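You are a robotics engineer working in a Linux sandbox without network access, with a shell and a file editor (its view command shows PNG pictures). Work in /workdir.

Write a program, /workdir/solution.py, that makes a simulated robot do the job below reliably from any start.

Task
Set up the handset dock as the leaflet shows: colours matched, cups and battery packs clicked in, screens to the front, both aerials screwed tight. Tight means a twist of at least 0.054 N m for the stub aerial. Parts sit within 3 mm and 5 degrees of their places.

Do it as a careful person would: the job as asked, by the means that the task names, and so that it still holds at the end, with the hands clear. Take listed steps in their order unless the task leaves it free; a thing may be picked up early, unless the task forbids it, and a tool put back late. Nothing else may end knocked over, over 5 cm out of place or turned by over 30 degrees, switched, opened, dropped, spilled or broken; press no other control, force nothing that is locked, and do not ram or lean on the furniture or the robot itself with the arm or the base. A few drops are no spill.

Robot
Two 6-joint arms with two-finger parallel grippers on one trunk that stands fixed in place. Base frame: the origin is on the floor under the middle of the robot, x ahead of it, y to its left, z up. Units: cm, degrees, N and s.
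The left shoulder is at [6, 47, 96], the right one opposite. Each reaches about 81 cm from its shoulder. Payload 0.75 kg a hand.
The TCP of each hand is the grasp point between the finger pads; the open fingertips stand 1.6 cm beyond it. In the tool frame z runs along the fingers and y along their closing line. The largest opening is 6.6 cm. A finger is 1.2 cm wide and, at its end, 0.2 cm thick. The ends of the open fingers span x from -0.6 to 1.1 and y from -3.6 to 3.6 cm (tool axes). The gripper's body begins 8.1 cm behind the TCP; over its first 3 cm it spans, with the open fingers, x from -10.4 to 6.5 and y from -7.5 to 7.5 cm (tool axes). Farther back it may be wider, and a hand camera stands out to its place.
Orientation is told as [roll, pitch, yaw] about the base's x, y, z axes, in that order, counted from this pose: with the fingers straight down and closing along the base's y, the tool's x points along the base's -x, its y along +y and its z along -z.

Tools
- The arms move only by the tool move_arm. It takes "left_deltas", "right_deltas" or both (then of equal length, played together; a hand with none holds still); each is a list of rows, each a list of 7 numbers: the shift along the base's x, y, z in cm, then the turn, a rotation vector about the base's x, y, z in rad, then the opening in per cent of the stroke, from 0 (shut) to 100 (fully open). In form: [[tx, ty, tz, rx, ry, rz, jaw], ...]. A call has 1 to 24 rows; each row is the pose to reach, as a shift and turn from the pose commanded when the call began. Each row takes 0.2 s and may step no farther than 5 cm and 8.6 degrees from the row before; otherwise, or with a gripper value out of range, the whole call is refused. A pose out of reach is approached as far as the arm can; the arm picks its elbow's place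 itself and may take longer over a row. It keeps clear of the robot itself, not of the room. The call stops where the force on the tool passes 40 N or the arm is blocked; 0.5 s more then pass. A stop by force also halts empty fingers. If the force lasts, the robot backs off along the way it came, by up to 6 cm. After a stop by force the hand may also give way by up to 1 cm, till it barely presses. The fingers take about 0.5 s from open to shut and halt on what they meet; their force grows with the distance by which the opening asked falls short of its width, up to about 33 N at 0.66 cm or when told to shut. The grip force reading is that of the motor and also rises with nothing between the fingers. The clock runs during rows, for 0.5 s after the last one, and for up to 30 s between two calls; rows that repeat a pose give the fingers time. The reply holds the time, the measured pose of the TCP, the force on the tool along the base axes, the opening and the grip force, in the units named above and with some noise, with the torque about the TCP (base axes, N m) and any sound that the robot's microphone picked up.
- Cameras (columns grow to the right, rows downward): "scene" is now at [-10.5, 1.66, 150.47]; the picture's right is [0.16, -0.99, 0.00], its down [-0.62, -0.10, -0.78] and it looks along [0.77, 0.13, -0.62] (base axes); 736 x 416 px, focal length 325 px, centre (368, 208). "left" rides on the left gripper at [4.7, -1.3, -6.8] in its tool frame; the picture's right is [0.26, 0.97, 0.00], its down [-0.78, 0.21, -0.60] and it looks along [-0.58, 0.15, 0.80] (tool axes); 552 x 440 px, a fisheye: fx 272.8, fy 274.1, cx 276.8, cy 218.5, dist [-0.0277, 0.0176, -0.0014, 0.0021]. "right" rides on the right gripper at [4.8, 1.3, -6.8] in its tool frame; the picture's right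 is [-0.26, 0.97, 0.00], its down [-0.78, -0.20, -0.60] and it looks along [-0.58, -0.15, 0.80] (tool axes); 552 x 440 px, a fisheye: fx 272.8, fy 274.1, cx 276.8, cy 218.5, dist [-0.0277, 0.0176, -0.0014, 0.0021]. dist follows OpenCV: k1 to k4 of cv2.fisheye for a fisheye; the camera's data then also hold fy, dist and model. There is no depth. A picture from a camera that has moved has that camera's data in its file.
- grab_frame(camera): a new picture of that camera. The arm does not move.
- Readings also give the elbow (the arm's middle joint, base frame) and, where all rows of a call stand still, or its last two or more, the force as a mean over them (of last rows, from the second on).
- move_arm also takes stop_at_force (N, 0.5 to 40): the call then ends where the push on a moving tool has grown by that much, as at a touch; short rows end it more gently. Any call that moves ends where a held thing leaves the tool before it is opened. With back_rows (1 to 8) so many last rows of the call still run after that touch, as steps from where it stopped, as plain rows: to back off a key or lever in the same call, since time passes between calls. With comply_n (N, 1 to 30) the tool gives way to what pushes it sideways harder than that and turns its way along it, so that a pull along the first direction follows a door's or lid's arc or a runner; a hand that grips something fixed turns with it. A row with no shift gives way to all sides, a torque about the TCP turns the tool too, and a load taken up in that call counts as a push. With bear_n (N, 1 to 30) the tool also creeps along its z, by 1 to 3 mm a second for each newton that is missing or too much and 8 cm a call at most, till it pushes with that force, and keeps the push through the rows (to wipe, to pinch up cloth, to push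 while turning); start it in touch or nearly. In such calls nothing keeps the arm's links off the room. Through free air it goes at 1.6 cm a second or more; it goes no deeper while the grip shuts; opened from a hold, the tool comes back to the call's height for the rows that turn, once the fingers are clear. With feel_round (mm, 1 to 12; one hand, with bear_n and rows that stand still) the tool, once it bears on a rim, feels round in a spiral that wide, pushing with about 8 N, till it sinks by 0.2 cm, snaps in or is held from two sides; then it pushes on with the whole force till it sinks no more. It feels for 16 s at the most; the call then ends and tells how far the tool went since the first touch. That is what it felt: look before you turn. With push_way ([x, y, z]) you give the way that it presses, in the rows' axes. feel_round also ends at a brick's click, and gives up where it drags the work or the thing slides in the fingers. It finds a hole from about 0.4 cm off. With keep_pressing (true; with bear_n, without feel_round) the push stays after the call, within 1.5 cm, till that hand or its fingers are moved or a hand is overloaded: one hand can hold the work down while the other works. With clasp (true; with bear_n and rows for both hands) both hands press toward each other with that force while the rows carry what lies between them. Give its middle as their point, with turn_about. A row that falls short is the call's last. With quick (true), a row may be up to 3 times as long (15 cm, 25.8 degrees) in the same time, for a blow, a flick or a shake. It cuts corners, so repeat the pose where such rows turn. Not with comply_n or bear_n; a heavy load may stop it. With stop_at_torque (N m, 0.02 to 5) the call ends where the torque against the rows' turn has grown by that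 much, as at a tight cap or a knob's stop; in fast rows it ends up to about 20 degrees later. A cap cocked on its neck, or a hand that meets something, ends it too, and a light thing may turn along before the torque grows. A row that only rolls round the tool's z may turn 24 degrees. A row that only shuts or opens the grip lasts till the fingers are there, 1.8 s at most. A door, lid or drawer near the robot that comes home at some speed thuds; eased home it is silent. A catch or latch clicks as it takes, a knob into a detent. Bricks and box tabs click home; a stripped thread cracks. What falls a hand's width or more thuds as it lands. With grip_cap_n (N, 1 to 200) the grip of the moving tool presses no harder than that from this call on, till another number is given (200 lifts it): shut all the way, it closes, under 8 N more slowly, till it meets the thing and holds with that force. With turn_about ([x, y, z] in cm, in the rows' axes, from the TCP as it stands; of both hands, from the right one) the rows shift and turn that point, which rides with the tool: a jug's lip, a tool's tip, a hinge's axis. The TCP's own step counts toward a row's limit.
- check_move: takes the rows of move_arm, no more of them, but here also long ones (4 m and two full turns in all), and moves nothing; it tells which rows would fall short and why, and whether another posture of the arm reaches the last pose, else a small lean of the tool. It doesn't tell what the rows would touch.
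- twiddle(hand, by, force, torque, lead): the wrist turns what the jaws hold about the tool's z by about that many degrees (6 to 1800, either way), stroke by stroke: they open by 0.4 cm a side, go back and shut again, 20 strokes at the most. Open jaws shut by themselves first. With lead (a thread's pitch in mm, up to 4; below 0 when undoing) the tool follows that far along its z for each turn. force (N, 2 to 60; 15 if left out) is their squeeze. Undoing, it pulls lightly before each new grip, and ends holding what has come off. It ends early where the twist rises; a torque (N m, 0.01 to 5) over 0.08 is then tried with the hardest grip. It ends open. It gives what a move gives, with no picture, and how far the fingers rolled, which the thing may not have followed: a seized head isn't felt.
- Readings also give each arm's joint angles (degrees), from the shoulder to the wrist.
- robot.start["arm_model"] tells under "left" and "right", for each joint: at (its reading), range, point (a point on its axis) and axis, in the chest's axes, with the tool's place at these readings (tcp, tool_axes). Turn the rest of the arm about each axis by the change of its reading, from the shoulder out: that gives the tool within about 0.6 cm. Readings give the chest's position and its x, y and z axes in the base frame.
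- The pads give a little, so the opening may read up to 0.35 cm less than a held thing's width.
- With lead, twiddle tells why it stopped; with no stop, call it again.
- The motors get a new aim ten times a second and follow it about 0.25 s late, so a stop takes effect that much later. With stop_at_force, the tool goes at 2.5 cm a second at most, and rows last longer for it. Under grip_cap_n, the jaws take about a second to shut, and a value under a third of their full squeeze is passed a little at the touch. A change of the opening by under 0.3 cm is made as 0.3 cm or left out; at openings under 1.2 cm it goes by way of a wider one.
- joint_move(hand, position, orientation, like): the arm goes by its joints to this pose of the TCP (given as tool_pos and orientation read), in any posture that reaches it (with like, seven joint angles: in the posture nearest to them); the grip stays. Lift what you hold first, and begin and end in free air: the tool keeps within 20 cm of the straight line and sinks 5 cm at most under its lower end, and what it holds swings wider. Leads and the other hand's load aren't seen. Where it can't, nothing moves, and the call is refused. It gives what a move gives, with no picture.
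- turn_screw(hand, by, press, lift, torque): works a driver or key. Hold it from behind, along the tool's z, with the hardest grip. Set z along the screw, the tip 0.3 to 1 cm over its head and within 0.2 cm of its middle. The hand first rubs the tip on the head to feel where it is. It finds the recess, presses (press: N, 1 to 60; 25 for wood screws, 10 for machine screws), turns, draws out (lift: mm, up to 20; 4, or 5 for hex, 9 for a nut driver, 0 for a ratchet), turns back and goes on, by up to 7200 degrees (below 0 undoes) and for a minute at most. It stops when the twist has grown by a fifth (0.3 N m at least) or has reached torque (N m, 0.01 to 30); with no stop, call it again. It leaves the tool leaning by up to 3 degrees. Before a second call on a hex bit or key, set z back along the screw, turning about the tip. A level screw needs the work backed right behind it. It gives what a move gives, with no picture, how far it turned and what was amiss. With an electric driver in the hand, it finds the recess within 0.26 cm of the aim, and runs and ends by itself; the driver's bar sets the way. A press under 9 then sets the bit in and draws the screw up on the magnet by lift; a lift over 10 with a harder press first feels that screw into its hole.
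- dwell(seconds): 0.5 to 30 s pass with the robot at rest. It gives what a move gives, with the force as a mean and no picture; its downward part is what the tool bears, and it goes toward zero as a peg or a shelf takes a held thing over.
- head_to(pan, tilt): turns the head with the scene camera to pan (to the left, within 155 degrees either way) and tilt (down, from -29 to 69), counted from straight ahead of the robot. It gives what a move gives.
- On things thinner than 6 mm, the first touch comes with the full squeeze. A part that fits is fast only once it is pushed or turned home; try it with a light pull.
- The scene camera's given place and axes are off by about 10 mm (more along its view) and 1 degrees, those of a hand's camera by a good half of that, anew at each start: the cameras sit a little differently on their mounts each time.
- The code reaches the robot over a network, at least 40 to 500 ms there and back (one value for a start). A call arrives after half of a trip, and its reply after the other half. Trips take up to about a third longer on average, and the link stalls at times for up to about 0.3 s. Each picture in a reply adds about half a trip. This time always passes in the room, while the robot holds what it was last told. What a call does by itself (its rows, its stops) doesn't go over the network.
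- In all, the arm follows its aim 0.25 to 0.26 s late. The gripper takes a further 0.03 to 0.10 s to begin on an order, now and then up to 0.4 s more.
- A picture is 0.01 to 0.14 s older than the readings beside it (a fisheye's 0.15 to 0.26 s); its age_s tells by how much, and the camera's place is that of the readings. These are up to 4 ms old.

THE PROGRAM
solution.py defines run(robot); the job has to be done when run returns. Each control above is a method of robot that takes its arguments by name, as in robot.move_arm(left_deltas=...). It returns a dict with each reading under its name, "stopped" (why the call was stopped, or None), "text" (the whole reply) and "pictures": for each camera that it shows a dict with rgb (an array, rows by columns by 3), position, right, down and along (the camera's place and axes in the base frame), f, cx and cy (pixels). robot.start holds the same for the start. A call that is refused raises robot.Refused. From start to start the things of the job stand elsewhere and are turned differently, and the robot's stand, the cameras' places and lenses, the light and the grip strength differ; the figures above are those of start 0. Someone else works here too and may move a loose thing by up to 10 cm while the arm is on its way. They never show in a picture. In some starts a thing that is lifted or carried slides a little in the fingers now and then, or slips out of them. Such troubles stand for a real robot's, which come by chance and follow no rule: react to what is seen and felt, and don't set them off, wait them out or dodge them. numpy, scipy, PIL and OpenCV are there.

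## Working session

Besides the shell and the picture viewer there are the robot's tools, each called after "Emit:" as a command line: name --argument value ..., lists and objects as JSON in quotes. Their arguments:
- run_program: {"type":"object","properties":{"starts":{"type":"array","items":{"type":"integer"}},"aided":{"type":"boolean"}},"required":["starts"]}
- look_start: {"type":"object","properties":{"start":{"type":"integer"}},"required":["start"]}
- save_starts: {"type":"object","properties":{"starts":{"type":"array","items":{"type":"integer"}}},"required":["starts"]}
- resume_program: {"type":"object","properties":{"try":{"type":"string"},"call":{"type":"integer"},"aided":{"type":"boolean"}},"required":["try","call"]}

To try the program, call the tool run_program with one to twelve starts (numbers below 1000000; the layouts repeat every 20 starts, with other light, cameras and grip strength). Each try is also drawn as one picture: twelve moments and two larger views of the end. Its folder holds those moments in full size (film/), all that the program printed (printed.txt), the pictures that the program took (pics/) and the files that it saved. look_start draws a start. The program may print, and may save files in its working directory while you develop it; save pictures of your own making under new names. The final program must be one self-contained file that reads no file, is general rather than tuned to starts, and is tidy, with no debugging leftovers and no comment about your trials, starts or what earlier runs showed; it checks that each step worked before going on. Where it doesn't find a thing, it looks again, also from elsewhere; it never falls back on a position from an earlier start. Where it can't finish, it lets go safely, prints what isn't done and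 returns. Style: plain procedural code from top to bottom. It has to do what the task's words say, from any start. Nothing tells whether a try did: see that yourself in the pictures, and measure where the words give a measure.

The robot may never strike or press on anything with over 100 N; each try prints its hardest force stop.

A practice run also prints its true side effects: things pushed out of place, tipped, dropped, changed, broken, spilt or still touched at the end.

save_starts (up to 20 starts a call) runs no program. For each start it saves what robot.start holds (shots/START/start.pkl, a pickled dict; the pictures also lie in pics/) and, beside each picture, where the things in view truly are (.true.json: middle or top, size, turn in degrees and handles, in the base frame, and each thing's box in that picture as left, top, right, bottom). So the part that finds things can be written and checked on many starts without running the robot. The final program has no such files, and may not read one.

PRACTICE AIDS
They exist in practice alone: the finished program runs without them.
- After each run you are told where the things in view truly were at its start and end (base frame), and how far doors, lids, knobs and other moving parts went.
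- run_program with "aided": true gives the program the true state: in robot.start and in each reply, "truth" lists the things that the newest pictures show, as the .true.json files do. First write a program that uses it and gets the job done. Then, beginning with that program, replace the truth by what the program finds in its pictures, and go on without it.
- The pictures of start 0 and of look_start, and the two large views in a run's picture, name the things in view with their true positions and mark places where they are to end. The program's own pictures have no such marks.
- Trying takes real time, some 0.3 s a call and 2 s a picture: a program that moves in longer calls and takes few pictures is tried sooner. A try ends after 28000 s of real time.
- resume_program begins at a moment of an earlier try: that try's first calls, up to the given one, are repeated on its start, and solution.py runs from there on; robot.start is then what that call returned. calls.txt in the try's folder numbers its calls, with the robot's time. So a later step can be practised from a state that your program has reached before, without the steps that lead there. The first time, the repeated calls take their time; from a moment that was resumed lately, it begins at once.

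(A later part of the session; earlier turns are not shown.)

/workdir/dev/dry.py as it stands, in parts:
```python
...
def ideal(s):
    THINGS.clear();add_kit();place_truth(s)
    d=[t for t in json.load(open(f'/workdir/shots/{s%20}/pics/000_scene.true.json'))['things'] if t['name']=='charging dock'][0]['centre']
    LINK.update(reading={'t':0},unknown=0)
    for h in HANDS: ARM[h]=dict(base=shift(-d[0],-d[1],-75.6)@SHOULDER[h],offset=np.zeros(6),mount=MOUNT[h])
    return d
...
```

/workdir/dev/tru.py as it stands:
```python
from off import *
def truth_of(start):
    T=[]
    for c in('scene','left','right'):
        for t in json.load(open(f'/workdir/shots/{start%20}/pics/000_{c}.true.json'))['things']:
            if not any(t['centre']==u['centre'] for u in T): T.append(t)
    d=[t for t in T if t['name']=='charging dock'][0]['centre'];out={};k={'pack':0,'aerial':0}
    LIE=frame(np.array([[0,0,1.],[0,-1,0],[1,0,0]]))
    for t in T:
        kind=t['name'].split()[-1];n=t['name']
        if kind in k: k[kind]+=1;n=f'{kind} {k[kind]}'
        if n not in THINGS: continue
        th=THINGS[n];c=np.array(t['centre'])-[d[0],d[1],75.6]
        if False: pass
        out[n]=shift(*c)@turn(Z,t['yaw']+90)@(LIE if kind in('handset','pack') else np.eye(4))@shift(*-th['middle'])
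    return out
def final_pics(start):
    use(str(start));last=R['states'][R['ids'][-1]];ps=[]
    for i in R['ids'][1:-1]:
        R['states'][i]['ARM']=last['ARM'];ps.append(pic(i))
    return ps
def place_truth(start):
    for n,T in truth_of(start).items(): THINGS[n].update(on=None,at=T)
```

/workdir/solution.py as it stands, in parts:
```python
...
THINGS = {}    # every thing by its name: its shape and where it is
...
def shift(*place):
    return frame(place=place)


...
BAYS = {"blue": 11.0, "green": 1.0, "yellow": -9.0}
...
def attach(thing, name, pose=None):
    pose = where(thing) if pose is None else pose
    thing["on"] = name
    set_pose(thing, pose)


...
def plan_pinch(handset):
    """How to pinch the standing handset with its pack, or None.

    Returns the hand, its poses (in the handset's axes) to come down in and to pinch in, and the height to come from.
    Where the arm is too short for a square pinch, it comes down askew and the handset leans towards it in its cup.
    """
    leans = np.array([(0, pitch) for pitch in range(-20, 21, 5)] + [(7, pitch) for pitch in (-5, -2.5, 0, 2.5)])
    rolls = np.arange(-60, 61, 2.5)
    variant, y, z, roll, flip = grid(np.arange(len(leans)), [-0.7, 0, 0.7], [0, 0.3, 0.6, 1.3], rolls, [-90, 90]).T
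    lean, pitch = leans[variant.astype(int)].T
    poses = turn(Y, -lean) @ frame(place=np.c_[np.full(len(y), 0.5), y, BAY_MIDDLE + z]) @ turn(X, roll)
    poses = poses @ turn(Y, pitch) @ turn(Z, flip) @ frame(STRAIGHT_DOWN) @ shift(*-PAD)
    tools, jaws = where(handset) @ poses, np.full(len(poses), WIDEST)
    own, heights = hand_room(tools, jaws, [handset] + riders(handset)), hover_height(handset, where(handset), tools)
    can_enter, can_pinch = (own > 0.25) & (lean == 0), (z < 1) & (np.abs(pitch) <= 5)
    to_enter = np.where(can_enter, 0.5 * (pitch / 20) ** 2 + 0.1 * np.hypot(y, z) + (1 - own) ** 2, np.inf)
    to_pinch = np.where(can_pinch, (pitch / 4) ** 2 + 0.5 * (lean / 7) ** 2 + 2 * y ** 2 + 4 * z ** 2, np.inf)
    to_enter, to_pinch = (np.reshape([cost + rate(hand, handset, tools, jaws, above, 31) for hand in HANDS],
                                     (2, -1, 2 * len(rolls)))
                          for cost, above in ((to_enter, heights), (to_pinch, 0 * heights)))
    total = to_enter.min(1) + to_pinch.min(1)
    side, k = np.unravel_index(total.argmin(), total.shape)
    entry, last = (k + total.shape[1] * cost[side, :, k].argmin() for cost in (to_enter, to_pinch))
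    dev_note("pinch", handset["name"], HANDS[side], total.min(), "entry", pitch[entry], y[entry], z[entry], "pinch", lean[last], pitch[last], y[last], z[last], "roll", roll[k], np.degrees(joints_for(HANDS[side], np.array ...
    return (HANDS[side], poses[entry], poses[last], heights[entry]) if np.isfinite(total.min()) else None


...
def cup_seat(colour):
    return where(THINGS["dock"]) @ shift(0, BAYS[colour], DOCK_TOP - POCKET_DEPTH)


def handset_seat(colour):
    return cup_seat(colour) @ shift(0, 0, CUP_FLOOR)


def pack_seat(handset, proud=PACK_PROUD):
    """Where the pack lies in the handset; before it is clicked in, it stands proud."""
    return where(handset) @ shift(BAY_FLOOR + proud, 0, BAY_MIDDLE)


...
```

```bash
cd /workdir && ls runs/031_start120; for d in runs/029_* runs/03[0-2]_*; do echo "$d $(grep -c 'heard.*pop' $d/log.txt) $(grep 'final .* cup\|final green handset' $d/log.txt | tail -4 | sed 's/.*final //; s/yaw//; s/tilt//' | tr '\n' '|')"; done
```

```text
calls.pkl
calls.txt
film
film.png
fits.pkl
log.txt
pics
printed.txt
solution.py
states.pkl
steps.pkl
runs/029_start120 1 green handset [-0.9  1.4  9.6]  184.0  90|blue cup [-1.7 11.4  4.3]  4.0  0|green cup [-1.   1.4  4.4]  4.0  0|yellow cup [-0.4 -8.6  4.3]  4.0  0|
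runs/029_start122 0 green handset [1.5 1.1 9.5]  187.0  90|blue cup [ 0.2 11.1  4.3]  7.0  0|green cup [1.5 1.2 4.3]  8.0  0|yellow cup [ 2.8 -8.7  4.3]  8.0  0|
runs/029_start123 0 green handset [-0.2  1.   9.5]  180.0  90|blue cup [-0.3 11.   4.3]  0.0  0|green cup [-0.3  1.   4.3]  0.0  0|yellow cup [-0.2 -9.   4.3]  1.0  0|
runs/029_start126 1 green handset [-1.3  1.1  9.6]  183.0  90|blue cup [-1.8 11.1  4.3]  4.0  0|green cup [-1.2  1.1  4.4]  3.0  0|yellow cup [-0.6 -8.9  4.3]  4.0  0|
runs/029_start127 0 green handset [-0.2  1.6  9.5]  181.0  90|blue cup [-0.2 11.7  4.3]  0.0  0|green cup [-0.2  1.7  4.3]  0.0  0|yellow cup [-0.2 -8.3  4.3]  0.0  0|
runs/029_start128 0 green handset [-0.3  0.8  9.5]  180.0  90|blue cup [-0.3 10.8  4.3]  0.0  0|green cup [-0.3  0.8  4.3]  0.0  0|yellow cup [-0.3 -9.2  4.3]  0.0  0|
runs/029_start129 0 green handset [-0.3  1.6  9.5]  183.0  90|blue cup [-0.8 11.6  4.3]  2.0  0|green cup [-0.4  1.6  4.3]  3.0  0|yellow cup [ 0.1 -8.4  4.3]  2.0  0|
runs/029_start131 0 green handset [-0.3  1.6  9.5]  180.0  90|blue cup [-0.3 11.6  4.3]  0.0  0|green cup [-0.3  1.6  4.3]  0.0  0|yellow cup [-0.3 -8.4  4.3]  0.0  0|
runs/029_start132 0 green handset [-1.6  1.2  9.5]  186.0  90|blue cup [-2.6 11.2  4.3]  6.0  0|green cup [-1.6  1.3  4.3]  6.0  0|yellow cup [-0.6 -8.7  4.3]  6.0  0|
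runs/029_start134 0 
runs/029_start137 0 green handset [-1.4  1.1  9.5]  185.0  90|blue cup [-2.3 11.1  4.3]  5.0  0|green cup [-1.4  1.1  4.3]  5.0  0|yellow cup [-0.4 -8.8  4.3]  5.0  0|
runs/029_start138 0 green handset [-0.1  1.   9.5]  181.0  90|blue cup [-0.2 11.   4.3]  0.0  0|green cup [-0.2  1.   4.3]  1.0  0|yellow cup [-0.1 -9.   4.3]  1.0  0|
runs/030_start122 0 green handset [-0.2  1.   9.5]  181.0  90|blue cup [-0.3 11.1  4.3]  1.0  0|green cup [-0.2  1.1  4.3]  1.0  0|yellow cup [-0.1 -8.9  4.3]  1.0  0|
runs/030_start141 0 green handset [-1.9  1.2  9.5]  188.0  90|blue cup [-3.2 11.1  4.3]  7.0  0|green cup [-1.9  1.2  4.3]  7.0  0|yellow cup [-0.6 -8.7  4.3]  7.0  0|
runs/030_start144 0 green handset [-0.2  1.   9.5]  181.0  90|blue cup [-0.4 11.   4.3]  1.0  0|green cup [-0.3  1.   4.3]  1.0  0|yellow cup [-0.1 -9.   4.3]  1.0  0|
runs/030_start145 0 green handset [-0.3  0.8  9.5]  180.0  90|blue cup [-0.4 10.8  4.3]  1.0  0|green cup [-0.3  0.8  4.3]  0.0  0|yellow cup [-0.2 -9.2  4.3]  0.0  0|
runs/030_start149 1 green handset [0.1 1.7 9.6]  182.0  90|blue cup [-0.2 11.8  4.3]  1.0  0|green cup [0.  1.8 4.4]  2.0  0|yellow cup [ 0.3 -8.2  4.3]  1.0  0|
runs/030_start150 0 green handset [-0.1  0.9  9.5]  181.0  90|blue cup [-0.3 11.   4.3]  1.0  0|green cup [-0.1  1.   4.3]  1.0  0|yellow cup [ 0.  -9.   4.3]  1.0  0|
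runs/030_start153 0 green handset [-0.2  1.5  9.5]  182.0  90|blue cup [-0.4 11.5  4.3]  1.0  0|green cup [-0.2  1.5  4.3]  1.0  0|yellow cup [ 0.  -8.5  4.3]  1.0  0|
runs/030_start155 0 green handset [-0.1  1.   9.5]  180.0  90|blue cup [-0.1 10.9  4.3]  0.0  0|green cup [-0.1  0.9  4.3]  0.0  0|yellow cup [-0.1 -9.1  4.3]  0.0  0|
runs/030_start156 0 green handset [-0.1  1.   9.5]  181.0  90|blue cup [-0.2 11.   4.3]  1.0  0|green cup [-0.1  1.   4.3]  1.0  0|yellow cup [ 0.1 -9.   4.3]  1.0  0|
runs/030_start159 0 green handset [-0.2  1.1  9.5]  180.0  90|blue cup [-0.3 11.1  4.3]  0.0  0|green cup [-0.2  1.1  4.3]  1.0  0|yellow cup [-0.1 -8.9  4.3]  1.0  0|
runs/031_start120 1 green handset [-0.5  0.7  9.6]  184.0  90|blue cup [-0.8 10.8  4.3]  2.0  0|green cup [-0.5  0.8  4.4]  3.0  0|yellow cup [-0.1 -9.2  4.3]  2.0  0|
runs/031_start131 1 green handset [-0.4  0.8  9.6]  180.0  90|blue cup [-0.7 10.8  4.3]  1.0  0|green cup [-0.5  0.8  4.4]  0.0  0|yellow cup [-0.2 -9.2  4.3]  1.0  0|
runs/031_start134 1 green handset [0.  0.8 9.6]  181.0  90|blue cup [-0.3 10.7  4.3]  2.0  0|green cup [0.  0.7 4.4]  1.0  0|yellow cup [ 0.3 -9.3  4.3]  1.0  0|
runs/031_start141 0 green handset [-0.6  1.   9.5]  182.0  90|blue cup [-1.  11.   4.3]  3.0  0|green cup [-0.6  1.   4.3]  2.0  0|yellow cup [-0.1 -9.   4.3]  2.0  0|
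runs/031_start149 1 green handset [-0.6  0.6  9.6]  181.0  90|blue cup [-0.7 10.6  4.3]  0.0  0|green cup [-0.6  0.6  4.4]  1.0  0|yellow cup [-0.6 -9.4  4.3]  1.0  0|
runs/031_start153 0 green handset [-1.   1.1  9.5]  184.0  90|blue cup [-1.7 11.   4.3]  4.0  0|green cup [-1.   1.   4.3]  4.0  0|yellow cup [-0.3 -8.9  4.3]  4.0  0|
runs/032_start123 0 green handset [0.  1.1 9.5]  180.0  90|blue cup [ 0.1 11.1  4.3]  0.0  0|green cup [0.1 1.1 4.3]  0.0  0|yellow cup [ 0.  -8.9  4.3]  0.0  0|
runs/032_start134 0 green handset [-0.4  1.   9.5]  182.0  90|blue cup [-0.8 11.   4.3]  2.0  0|green cup [-0.5  1.   4.3]  2.0  0|yellow cup [-0.2 -9.   4.3]  2.0  0|
runs/032_start141 0 green handset [-0.8  1.2  9.5]  183.0  90|blue cup [-1.4 11.2  4.3]  3.0  0|green cup [-0.9  1.2  4.3]  3.0  0|yellow cup [-0.3 -8.7  4.3]  3.0  0|
runs/032_start144 0 green handset [-0.3  1.   9.5]  181.0  90|blue cup [-0.6 11.1  4.3]  2.0  0|green cup [-0.4  1.1  4.3]  1.0  0|yellow cup [-0.1 -8.9  4.3]  2.0  0|
runs/032_start153 0 green handset [-1.1  1.2  9.5]  184.0  90|blue cup [-1.7 11.2  4.3]  4.0  0|green cup [-1.1  1.2  4.3]  4.0  0|yellow cup [-0.5 -8.8  4.3]  4.0  0|
runs/032_start167 1 green handset [-0.7  1.   9.5]  182.0  90|blue cup [-1.  11.   4.3]  2.0  0|green cup [-0.7  1.1  4.3]  2.0  0|yellow cup [-0.4 -9.   4.3]  2.0  0|
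```

```bash
cd /workdir && grep -n "press\|push 0 0\|heard" runs/031_start120/log.txt | head -40 | cut -c1-160; grep -l "plan green handset" runs/0[23]*/log.txt | while read f; do n=$(awk '/DONE the yellow handset$/{s=1} s && /plan .* handset/' $f | wc -l); [ $n -gt 0 ] && echo $f $n; done
```

```text
331:[114 227s cpu43]        push 0 0 0.18 3.5 1.9500000000000002 [0.01 0.06 0.14] [-0.1  0.2  0. ] F [-11.   5.   6.] gap 3.68
332:[115 228s cpu43]        push 0 0 0.00 4 0 [ 0.04 -0.    0.13] [-0.3  0.1 -0.1] F [-4.  2.  8.] gap 3.68
333:[116 229s cpu43]        press 7 [ 0.08 -0.04  0.09] [-0.4  0.1  0.4] F [ 3. -1. 11.] gap 3.68
334:[117 230s cpu43]        press 11 [ 0.07 -0.04  0.07] [ 0.1 -0.2 -0.3] F [-7.  5. 15.] gap 3.68
335:[118 231s cpu43]   !! move_arm None ['heard: snap']
336:[118 231s cpu43]        press 15 [ 0.12 -0.02 -0.04] [ 0.1 -0.2 -0.1] F [ 8. -5. 18.] gap 3.68
381:[179 325s cpu47]        push 0 0 0.18 3.5 1.9500000000000002 [-0.07  0.07  0.13] [-0.1  0.2  0.1] F [-8.  2.  6.] gap 3.68
382:[180 326s cpu47]        push 0 0 0.00 4 0 [-0.04  0.03  0.12] [-0.1  0.2 -0. ] F [-7.  4.  9.] gap 3.68
383:[181 327s cpu47]        press 7 [ 0.04 -0.01  0.08] [-0.1  0.   0.1] F [-0.  1. 13.] gap 3.68
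384:[182 328s cpu47]        press 11 [-0.   -0.    0.06] [-0.   0.1 -0.1] F [-4.  3. 15.] gap 3.68
385:[183 330s cpu47]   !! move_arm None ['heard: snap']
386:[183 330s cpu47]        press 15 [ 0.04  0.02 -0.07] [-0.  -0.2  0. ] F [ 5. -2. 20.] gap 3.68
419:[237 406s cpu51]        push 0 0 0.18 3.5 1.9500000000000002 [-0.02 -0.02  0.16] [ 0.3  0.2 -0.2] F [-7.  0.  5.] gap 3.68
420:[238 407s cpu51]        push 0 0 0.00 4 0 [0.02 0.   0.14] [ 0.1  0.  -0.1] F [-9. -4.  9.] gap 3.68
421:[239 408s cpu51]        press 7 [0.04 0.07 0.13] [ 0.4  0.  -0.2] F [ 5.  2. 11.] gap 3.68
422:[240 409s cpu51]        press 11 [0.03 0.03 0.1 ] [ 0.1 -0.  -0.1] F [-2. -1. 15.] gap 3.68
423:[241 410s cpu51]   !! move_arm None ['heard: snap']
424:[241 410s cpu51]        press 15 [0.06 0.04 0.03] [ 0.1 -0.  -0.2] F [-3. -0. 18.] gap 3.68
449:[270 450s cpu52]        push 0 0 0.44 3.5 0.75 [ 0.23 -0.3   0.4 ] [-0.2 -0.3  0.3] F [-12.   2.   5.] gap 4.09
450:[271 450s cpu52]        push 0 0 0.26 4 0 [ 0.06 -0.26  0.38] [-0.1 -0.2  0.2] F [-13.   3.   9.] gap 4.09
515:[360 568s cpu56]        push 0 0 0.44 3.5 0.75 [ 0.18 -0.21  0.44] [-0.3 -0.4  0.3] F [-11.   3.   5.] gap 4.09
516:[361 569s cpu56]        push 0 0 0.26 4 0 [ 0.07 -0.13  0.4 ] [-0.2 -0.2  0.3] F [-0.  2. 10.] gap 4.09
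593:[462 702s cpu60]        push 0 0 0.44 3.5 0.75 [ 0.15 -0.23  0.4 ] [-0.2 -0.1  0.3] F [-10.   5.   6.] gap 4.09
594:[463 704s cpu60]        push 0 0 0.26 4 0 [ 0.04 -0.11  0.4 ] [-0.3 -0.3  0.3] F [-12.   6.   8.] gap 4.09
642:[549 840s cpu65]   !! move_arm None ['heard: pop']
643:[550 841s cpu65]   !! move_arm None ['heard: snap']
649:[564 866s cpu66]   !! move_arm None ['heard: snap']
655:[579 898s cpu68]   !! move_arm None ['heard: snap']
runs/025_start47/log.txt 2
```

View /workdir/runs/030_start141/film.png

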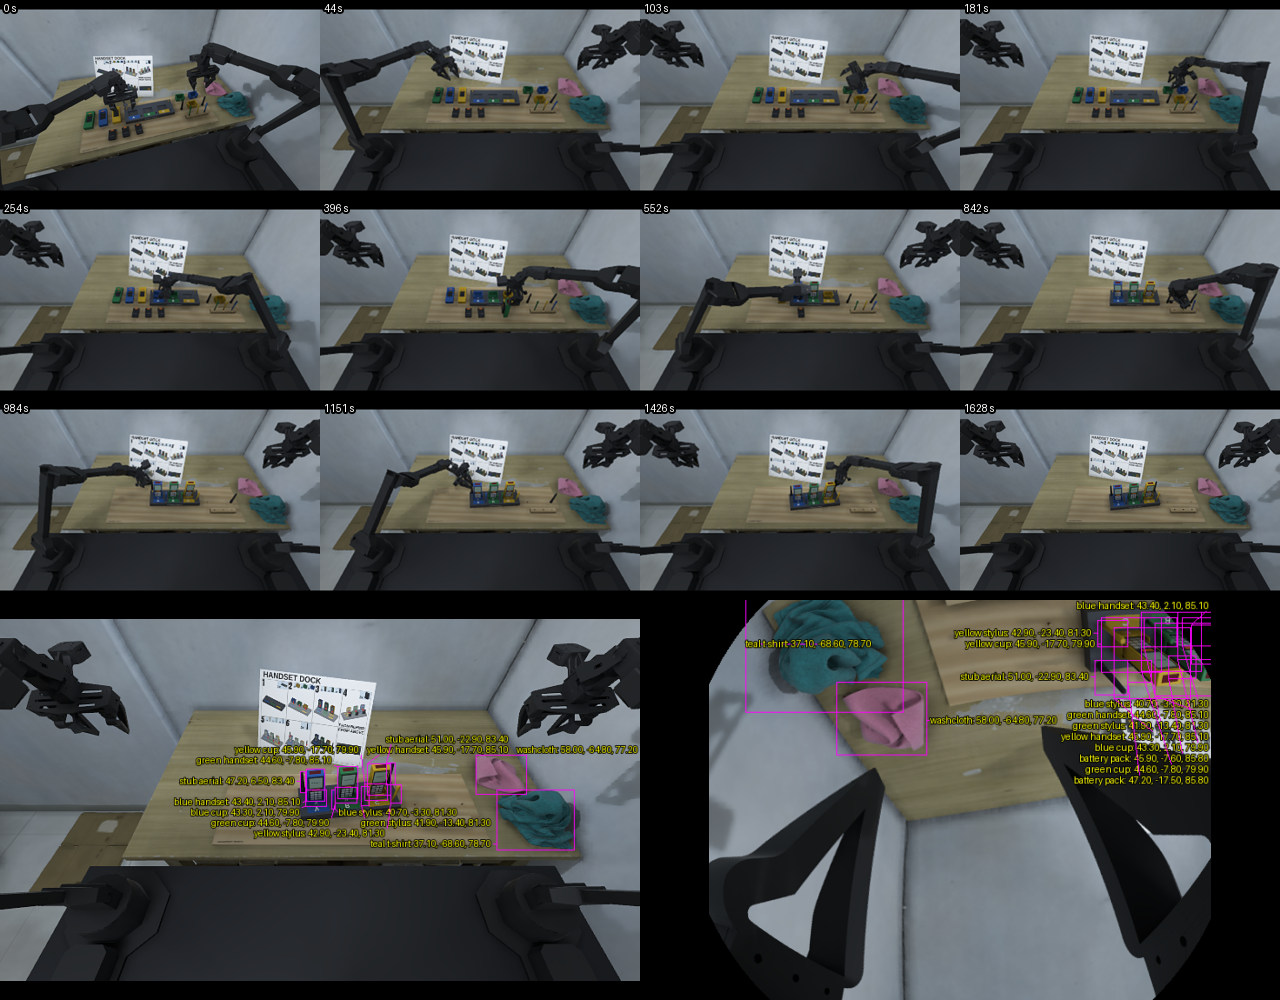

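View /workdir/start0/pics/000_scene.png

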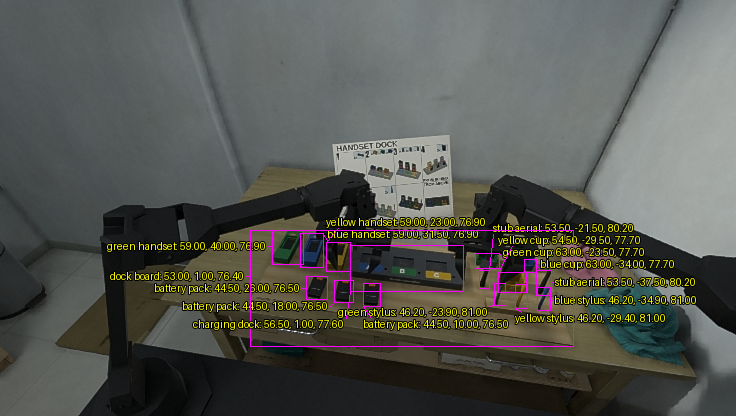

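```bash
cd /workdir
cat dev/dry2.py; grep -h "^\[.*\] dock " runs/0[23]*/log.txt | awk '{print}' | head -0; for d in runs/02[5-9]_* runs/03*; do s=${d##*start}; echo "$((s%20)) $s $(grep -m1 '\] dock ' $d/log.txt | sed 's/.*\(\[[^[]*\]\)$/\1/') $(grep -m1 'pinch green' $d/log.txt | sed 's/.*handset//' )"; done | sort -n | cut -c1-140
```

```text
from dry import *
for s in map(int,sys.argv[1:]):
    open('log.txt','w');d=ideal(s)
    for c,n in zip(BAYS,'123'):
        attach(THINGS[c+' cup'],'dock',cup_seat(c));attach(THINGS[c+' handset'],'dock',handset_seat(c));attach(THINGS['pack '+n],c+' handset',pack_seat(THINGS[c+' handset'],.45))
    for c in BAYS: best_pinch(THINGS[c+' handset'])
    print(s,d[:2]);print(open('log.txt').read())
0 120 [56.48  2.53 74.71]  left 6.37 entry -20.0 0.7 1.3 pinch 7.0 -5.0 0.7 0.3 roll -17.5 [31. 44. 34.]
0 120 [56.49  2.53 74.69]  left 6.34 entry -20.0 0.7 1.3 pinch 7.0 -5.0 0.7 0.3 roll -17.5 [32. 44. 34.]
0 40 [55.46  2.65 78.04]  left 7.86 entry -20.0 0.7 1.3 pinch 7.0 -5.0 0.7 0.6 roll -20.0 [36. 47. 38.]
1 141 [46.7  -9.59 74.61]  right 0.0 entry 0.0 0.0 0.0 pinch 0.0 0.0 0.0 0.0 roll 10.0 [52. 62. 62.]
1 141 [46.76 -9.6  74.59]  right 0.0 entry 0.0 0.0 0.0 pinch 0.0 0.0 0.0 0.0 roll 10.0 [52. 62. 62.]
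1 141 [46.76 -9.6  74.6 ]  right 0.0 entry 0.0 0.0 0.0 pinch 0.0 0.0 0.0 0.0 roll 10.0 [52. 62. 62.]
1 61 [45.62 -6.55 73.73]  right 0.0 entry 0.0 0.0 0.0 pinch 0.0 0.0 0.0 0.0 roll 10.0 [52. 62. 62.]
2 122 [41.15  1.45 76.04]  left 0.02 entry 0.0 0.0 0.0 pinch 0.0 0.0 0.0 0.0 roll -10.0 [45. 57. 57.]
2 122 [41.17  1.45 76.03]  left 0.02 entry 0.0 0.0 0.0 pinch 0.0 0.0 0.0 0.0 roll -10.0 [45. 57. 57.]
2 62 [43.51  1.24 76.33]  left 0.02 entry 0.0 0.0 0.0 pinch 0.0 0.0 0.0 0.0 roll -10.0 [45. 56. 56.]
2 82 [42.23  1.19 72.58]  right 0.02 entry 0.0 0.0 0.0 pinch 0.0 0.0 0.0 0.0 roll 20.0 [49. 59. 59.]
3 123 [42.39 -6.41 77.99]  right 0.0 entry 0.0 0.0 0.0 pinch 0.0 0.0 0.0 0.0 roll 7.5 [51. 61. 61.]
3 123 [42.39 -6.41 78.  ]  right 0.0 entry 0.0 0.0 0.0 pinch 0.0 0.0 0.0 0.0 roll 7.5 [51. 61. 61.]
3 43 [40.67 -3.1  76.86]  right 0.0 entry 0.0 0.0 0.0 pinch 0.0 0.0 0.0 0.0 roll 7.5 [51. 61. 61.]
4 144 [40.3   1.03 74.67]  left 0.03 entry 0.0 0.0 0.0 pinch 0.0 0.0 0.0 0.0 roll -10.0 [43. 56. 56.]
4 144 [40.32  1.03 74.65]  left 0.03 entry 0.0 0.0 0.0 pinch 0.0 0.0 0.0 0.0 roll -10.0 [44. 56. 56.]
4 64 [43.12  1.34 76.02]  left 0.03 entry 0.0 0.0 0.0 pinch 0.0 0.0 0.0 0.0 roll -10.0 [43. 56. 56.]
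5 145 [47.16  5.82 76.62]  left 0.03 entry 0.0 0.0 0.0 pinch 0.0 0.0 0.0 0.0 roll -10.0 [44. 55. 55.]
5 65 [46.66  6.56 76.98]  left 0.04 entry 0.0 0.0 0.0 pinch 0.0 0.0 0.0 0.0 roll -10.0 [43. 55. 55.]
5 85 [46.28  6.65 74.92] 
6 126 [47.32 -0.85 75.71]  left 0.81 entry -10.0 0.7 0.3 pinch 7.0 0.0 0.0 0.0 roll -10.0 [42. 54. 50.]
6 46 [47.48 -0.07 75.57]  left 0.93 entry -10.0 0.7 0.6 pinch 7.0 0.0 0.0 0.0 roll -12.5 [46. 57. 54.]
7 107 [57.61  1.91 74.52] 
7 127 [59.35 -0.2  76.68]  left 8.12 entry -20.0 0.7 1.3 pinch 7.0 -5.0 0.7 0.6 roll -20.0 [31. 43. 33.]
7 167 [55.88  1.88 75.21]  left 8.06 entry -20.0 0.7 1.3 pinch 7.0 -5.0 0.7 0.6 roll -20.0 [31. 43. 33.]
7 47 [56.94  1.   74.72]  left 30.71 entry -20.0 0.7 1.3 pinch 0.0 -20.0 0.7 0.6 roll -20.0 [32. 44. 45.]
8 128 [47.04  4.18 76.61]  left 0.05 entry -5.0 0.0 0.0 pinch 0.0 0.0 0.0 0.0 roll -10.0 [51. 61. 54.]
8 48 [46.03  5.95 74.84]  left 0.1 entry -5.0 0.0 0.0 pinch 0.0 0.0 0.0 0.0 roll -10.0 [50. 61. 54.]
8 88 [45.97  8.01 75.93] 
9 129 [56.18  3.15 75.51]  left 6.55 entry -20.0 0.7 1.3 pinch 7.0 -5.0 0.7 0.3 roll -17.5 [30. 43. 33.]
9 149 [56.91  1.56 74.76]  left 6.71 entry -20.0 0.7 1.3 pinch 7.0 -5.0 0.7 0.3 roll -17.5 [29. 42. 31.]
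9 149 [56.96  1.56 74.68]  left 7.77 entry -20.0 0.7 1.3 pinch 7.0 -5.0 0.7 0.6 roll -20.0 [34. 45. 36.]
9 49 [57.48  1.95 77.01]  left 8.17 entry -20.0 0.7 1.3 pinch 7.0 -5.0 0.7 0.6 roll -20.0 [34. 46. 36.]
10 150 [46.6   6.43 74.3 ]  left 0.01 entry 0.0 0.0 0.0 pinch 0.0 0.0 0.0 0.0 roll -10.0 [49. 60. 60.]
10 70 [46.35  5.05 76.26]  left 0.01 entry 0.0 0.0 0.0 pinch 0.0 0.0 0.0 0.0 roll -10.0 [49. 60. 60.]
11 131 [55.52 -4.41 76.83]  right 6.46 entry -20.0 -0.7 1.3 pinch 7.0 -5.0 -0.7 0.3 roll 17.5 [31. 44. 33.]
11 131 [55.54 -4.41 76.83]  right 6.41 entry -20.0 -0.7 1.3 pinch 7.0 -5.0 -0.7 0.3 roll 17.5 [31. 44. 33.]
11 71 [56.32 -5.47 75.83]  right 6.58 entry -20.0 -0.7 1.3 pinch 7.0 -5.0 -0.7 0.3 roll 17.5 [30. 43. 32.]
12 132 [48.17 -4.53 74.12]  right 0.31 entry -5.0 0.0 0.0 pinch 0.0 0.0 0.0 0.0 roll 10.0 [40. 53. 45.]
12 52 [48.63 -5.81 74.75]  right 0.42 entry -5.0 0.0 0.6 pinch 0.0 0.0 0.0 0.0 roll 12.5 [46. 56. 50.]
13 113 [47.65 -1.93 75.26] 
13 153 [47.5  -3.57 73.34]  right 0.4 entry -5.0 0.0 0.6 pinch 0.0 0.0 0.0 0.0 roll 12.5 [43. 54. 47.]
13 153 [47.57 -3.58 73.27]  right 0.4 entry -5.0 0.0 0.6 pinch 0.0 0.0 0.0 0.0 roll 12.5 [43. 54. 47.]
13 153 [47.57 -3.58 73.27]  right 0.4 entry -5.0 0.0 0.6 pinch 0.0 0.0 0.0 0.0 roll 12.5 [43. 54. 48.]
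13 73 [46.8  -2.62 75.16]  right 0.42 entry -5.0 0.0 0.6 pinch 0.0 0.0 0.0 0.0 roll 12.5 [42. 54. 47.]
14 134 [57.85 -3.2  76.69]  right 6.63 entry -20.0 -0.7 1.3 pinch 7.0 -5.0 -0.7 0.3 roll 17.5 [30. 43. 32.]
14 134 [57.85 -3.2  76.7 ]  right 7.71 entry -20.0 -0.7 1.3 pinch 7.0 -5.0 -0.7 0.6 roll 20.0 [35. 46. 36.]
14 134 [57.89 -3.2  76.69]  right 6.68 entry -20.0 -0.7 1.3 pinch 7.0 -5.0 -0.7 0.3 roll 17.5 [29. 42. 32.]
14 74 [56.38 -3.16 75.85]  right 7.83 entry -20.0 -0.7 1.3 pinch 7.0 -5.0 -0.7 0.6 roll 20.0 [34. 45. 35.]
15 155 [48.24  5.79 76.57]  left 0.03 entry 0.0 0.0 0.0 pinch 0.0 0.0 0.0 0.0 roll -10.0 [44. 55. 55.]
15 75 [46.76  5.56 74.38]  left 0.03 entry 0.0 0.0 0.0 pinch 0.0 0.0 0.0 0.0 roll -10.0 [44. 55. 55.]
16 156 [46.42  4.78 75.74]  left 0.04 entry 0.0 0.0 0.0 pinch 0.0 0.0 0.0 0.0 roll -10.0 [43. 55. 55.]
16 76 [47.99  5.53 75.7 ]  left 0.04 entry 0.0 0.0 0.0 pinch 0.0 0.0 0.0 0.0 roll -10.0 [43. 55. 55.]
17 137 [46.91 -2.44 75.81]  right 0.39 entry -5.0 0.0 0.6 pinch 0.0 0.0 0.0 0.0 roll 12.5 [43. 54. 48.]
17 77 [46.07 -2.49 74.81] 
17 77 [46.07 -2.49 74.81]  right 0.36 entry -5.0 0.0 0.6 pinch 0.0 0.0 0.0 0.0 roll 12.5 [44. 55. 48.]
18 138 [41.27  1.79 76.6 ]  left 0.01 entry 0.0 0.0 0.0 pinch 0.0 0.0 0.0 0.0 roll -10.0 [49. 60. 60.]
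18 58 [41.6   2.62 76.81] 
19 159 [41.85  0.66 74.98]  left 0.04 entry 0.0 0.0 0.0 pinch 0.0 0.0 0.0 0.0 roll -10.0 [43. 55. 55.]
19 79 [41.26 -0.28 75.91]  left 0.04 entry 0.0 0.0 0.0 pinch 0.0 0.0 0.0 0.0 roll -10.0 [43. 55. 55.]
```

```bash
cd /workdir && cat dev/dry.py | head -40; cat > dev/dry3.py <<'E'
from dry import *
import solution as S, inspect as I
src = I.getsource(S.plan_pinch).replace(" + [(7, pitch) for pitch in (-5, -2.5, 0, 2.5)]", "")
exec(src, S.__dict__)
for s in map(int,sys.argv[1:]):
    d=ideal(s)
    for c,n in zip(BAYS,'123'):
        attach(THINGS[c+' cup'],'dock',cup_seat(c));attach(THINGS[c+' handset'],'dock',handset_seat(c));attach(THINGS['pack '+n],c+' handset',pack_seat(THINGS[c+' handset'],.45))
    print(s, d[:2])
    for pull in (0,1,2,3,4,5,6,7,8,9,10,11,12):
        THINGS['dock']['at'] = shift(-pull,0,0)
        open('log.txt','w')
        S.plan_pinch(THINGS['green handset'])
        print(pull, open('log.txt').read().strip())
E
cd dev && python3 dry3.py 0 11 6
```

```text
"""plans the whole job on true layouts with ideal arms"""
from tru import *
import time
def ideal(s):
    THINGS.clear();add_kit();place_truth(s)
    d=[t for t in json.load(open(f'/workdir/shots/{s%20}/pics/000_scene.true.json'))['things'] if t['name']=='charging dock'][0]['centre']
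    LINK.update(reading={'t':0},unknown=0)
    for h in HANDS: ARM[h]=dict(base=shift(-d[0],-d[1],-75.6)@SHOULDER[h],offset=np.zeros(6),mount=MOUNT[h])
    return d
def go(t,goal,onto):
    out=[]
    for k in range(5):
        m=plan(t,goal)
        if m is None: out.append('NONE');break
        h,g,a,b,fin=m;attach(t,None,b);T=b@g['pose'];q=np.degrees(joints_for(h,T))
        out.append(f"{h[0]}{np.degrees(np.arccos(-(a@g['pose'])[2,2])):.0f}>{np.degrees(np.arccos(-T[2,2])):.0f}"+(f"/J3 {q[2]:.0f}" if fin else ''))
        if fin: break
    attach(t,onto,goal);return t['name'][:2]+t['kind'][0]+':'+','.join(out)
if __name__=='__main__':
  for s in map(int,sys.argv[1:]):
    open('log.txt','w');d=ideal(s);t0=time.process_time();o=[]
    if not all(is_placed(t) for t in parts()): print(s,'incomplete truth',[t['name'] for t in parts() if not is_placed(t)])
    for c in('green','blue','yellow'): o.append(go(THINGS[c+' cup'],cup_seat(c),'dock'))
    for c,n in zip(('yellow','blue','green'),'123'): o.append(go(THINGS['pack '+n],pack_seat(THINGS[c+' handset'],.4),c+' handset'))
    for c in('green','yellow','blue'): o.append(go(THINGS[c+' handset'],handset_seat(c),'dock'))
    for c in('blue','green','yellow'): o.append(go(THINGS[c+' stylus'],stylus_seat(c),'dock'))
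    for c,n in(('left','1'),('right','2')): o.append(go(THINGS['aerial '+n],aerial_seat(c),'dock'))
    print(s,d[:2],f'{time.process_time()-t0:.0f}s',' '.join(o));os.rename('log.txt',f'dry{s}.txt')
0 [56.5, 1.0]
0 [0 0s cpu1] pinch green handset left inf entry -20 -0.7 0.0 pinch 0 -20 -0.7 0.0 roll -60.0 [70. 71. 71.]
1 [0 0s cpu2] pinch green handset left inf entry -20 -0.7 0.0 pinch 0 -20 -0.7 0.0 roll -60.0 [73. 75. 75.]
2 [0 0s cpu2] pinch green handset left inf entry -20 -0.7 0.0 pinch 0 -20 -0.7 0.0 roll -60.0 [76. 77. 77.]
3 [0 0s cpu2] pinch green handset left inf entry -20 -0.7 0.0 pinch 0 -20 -0.7 0.0 roll -60.0 [78. 80. 80.]
4 [0 0s cpu3] pinch green handset left inf entry -20 -0.7 0.0 pinch 0 -20 -0.7 0.0 roll -60.0 [81. 83. 83.]
5 [0 0s cpu3] pinch green handset left 4.55 entry -15 0.7 1.3 pinch 0 -5 0.0 0.3 roll -17.5 [44. 53. 33.]
6 [0 0s cpu4] pinch green handset left 3.64 entry -15 0.7 1.3 pinch 0 -5 0.0 0.0 roll -15.0 [44. 54. 35.]
7 [0 0s cpu4] pinch green handset left 2.53 entry -10 0.7 1.3 pinch 0 0 0.0 0.3 roll -17.5 [44. 54. 35.]
8 [0 0s cpu5] pinch green handset left 1.66 entry -10 0.7 1.3 pinch 0 0 0.0 0.0 roll -15.0 [45. 54. 36.]
9 [0 0s cpu5] pinch green handset left 1.07 entry -10 0.7 0.6 pinch 0 0 0.0 0.0 roll -12.5 [45. 55. 37.]
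10 [0 0s cpu6] pinch green handset left 0.68 entry -5 0.7 0.6 pinch 0 0 0.0 0.0 roll -12.5 [41. 52. 42.]
11 [0 0s cpu7] pinch green handset left 0.43 entry -5 0.7 0.6 pinch 0 0 0.0 0.0 roll -12.5 [45. 56. 47.]
12 [0 0s cpu7] pinch green handset left 0.23 entry -5 0.0 0.0 pinch 0 0 0.0 0.0 roll -10.0 [42. 54. 47.]
11 [56.5, -4.0]
0 [0 0s cpu8] pinch green handset left inf entry -20 -0.7 0.0 pinch 0 -20 -0.7 0.0 roll -60.0 [57. 59. 59.]
1 [0 0s cpu8] pinch green handset left inf entry -20 -0.7 0.0 pinch 0 -20 -0.7 0.0 roll -60.0 [61. 63. 63.]
2 [0 0s cpu9] pinch green handset left inf entry -20 -0.7 0.0 pinch 0 -20 -0.7 0.0 roll -60.0 [64. 66. 66.]
3 [0 0s cpu9] pinch green handset left inf entry -20 -0.7 0.0 pinch 0 -20 -0.7 0.0 roll -60.0 [67. 69. 69.]
4 [0 0s cpu10] pinch green handset right 4.66 entry -15 -0.7 1.3 pinch 0 -5 0.0 0.3 roll 17.5 [43. 53. 32.]
5 [0 0s cpu10] pinch green handset right 3.71 entry -15 -0.7 1.3 pinch 0 -5 0.0 0.0 roll 15.0 [44. 54. 34.]
6 [0 0s cpu11] pinch green handset right 2.62 entry -10 -0.7 1.3 pinch 0 0 0.0 0.3 roll 17.5 [44. 54. 34.]
7 [0 0s cpu11] pinch green handset right 1.72 entry -10 -0.7 1.3 pinch 0 0 0.0 0.0 roll 15.0 [44. 54. 35.]
8 [0 0s cpu12] pinch green handset right 1.1 entry -10 -0.7 0.6 pinch 0 0 0.0 0.0 roll 12.5 [45. 55. 36.]
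9 [0 0s cpu12] pinch green handset right 0.69 entry -5 -0.7 0.6 pinch 0 0 0.0 0.0 roll 12.5 [41. 52. 42.]
10 [0 0s cpu13] pinch green handset right 0.43 entry -5 -0.7 0.6 pinch 0 0 0.0 0.0 roll 12.5 [45. 56. 47.]
11 [0 0s cpu13] pinch green handset right 0.22 entry -5 0.0 0.0 pinch 0 0 0.0 0.0 roll 10.0 [42. 54. 47.]
12 [0 0s cpu14] pinch green handset right 0.09 entry -5 0.0 0.0 pinch 0 0 0.0 0.0 roll 10.0 [46. 58. 51.]
6 [46.5, 1.0]
0 [0 0s cpu15] pinch green handset left 0.68 entry -5 0.7 0.6 pinch 0 0 0.0 0.0 roll -12.5 [41. 52. 42.]
1 [0 0s cpu16] pinch green handset left 0.43 entry -5 0.7 0.6 pinch 0 0 0.0 0.0 roll -12.5 [45. 56. 47.]
2 [0 0s cpu16] pinch green handset left 0.23 entry -5 0.0 0.0 pinch 0 0 0.0 0.0 roll -10.0 [42. 54. 47.]
3 [0 0s cpu17] pinch green handset left 0.1 entry -5 0.0 0.0 pinch 0 0 0.0 0.0 roll -10.0 [46. 57. 51.]
4 [0 0s cpu18] pinch green handset left 0.05 entry -5 0.0 0.0 pinch 0 0 0.0 0.0 roll -10.0 [50. 60. 54.]
5 [0 0s cpu19] pinch green handset left 0.01 entry 0 0.0 0.0 pinch 0 0 0.0 0.0 roll -10.0 [47. 58. 58.]
6 [0 0s cpu19] pinch green handset left 0.0 entry 0 0.0 0.0 pinch 0 0 0.0 0.0 roll -10.0 [50. 61. 61.]
7 [0 0s cpu20] pinch green handset left 0.0 entry 0 0.0 0.0 pinch 0 0 0.0 0.0 roll -7.5 [50. 60. 60.]
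8 [0 0s cpu21] pinch green handset left 0.0 entry 0 0.0 0.0 pinch 0 0 0.0 0.0 roll -7.5 [53. 63. 63.]
9 [0 0s cpu22] pinch green handset left 0.0 entry 0 0.0 0.0 pinch 0 0 0.0 0.0 roll -5.0 [52. 62. 62.]
10 [0 0s cpu23] pinch green handset left 0.0 entry 0 0.0 0.0 pinch 0 0 0.0 0.0 roll -2.5 [51. 62. 62.]
11 [0 0s cpu23] pinch green handset left 0.0 entry 0 0.0 0.0 pinch 0 0 0.0 0.0 roll -2.5 [53. 63. 63.]
12 [0 0s cpu24] pinch green handset left 0.0 entry 0 0.0 0.0 pinch 0 0 0.0 0.0 roll 0.0 [51. 62. 62.]
```

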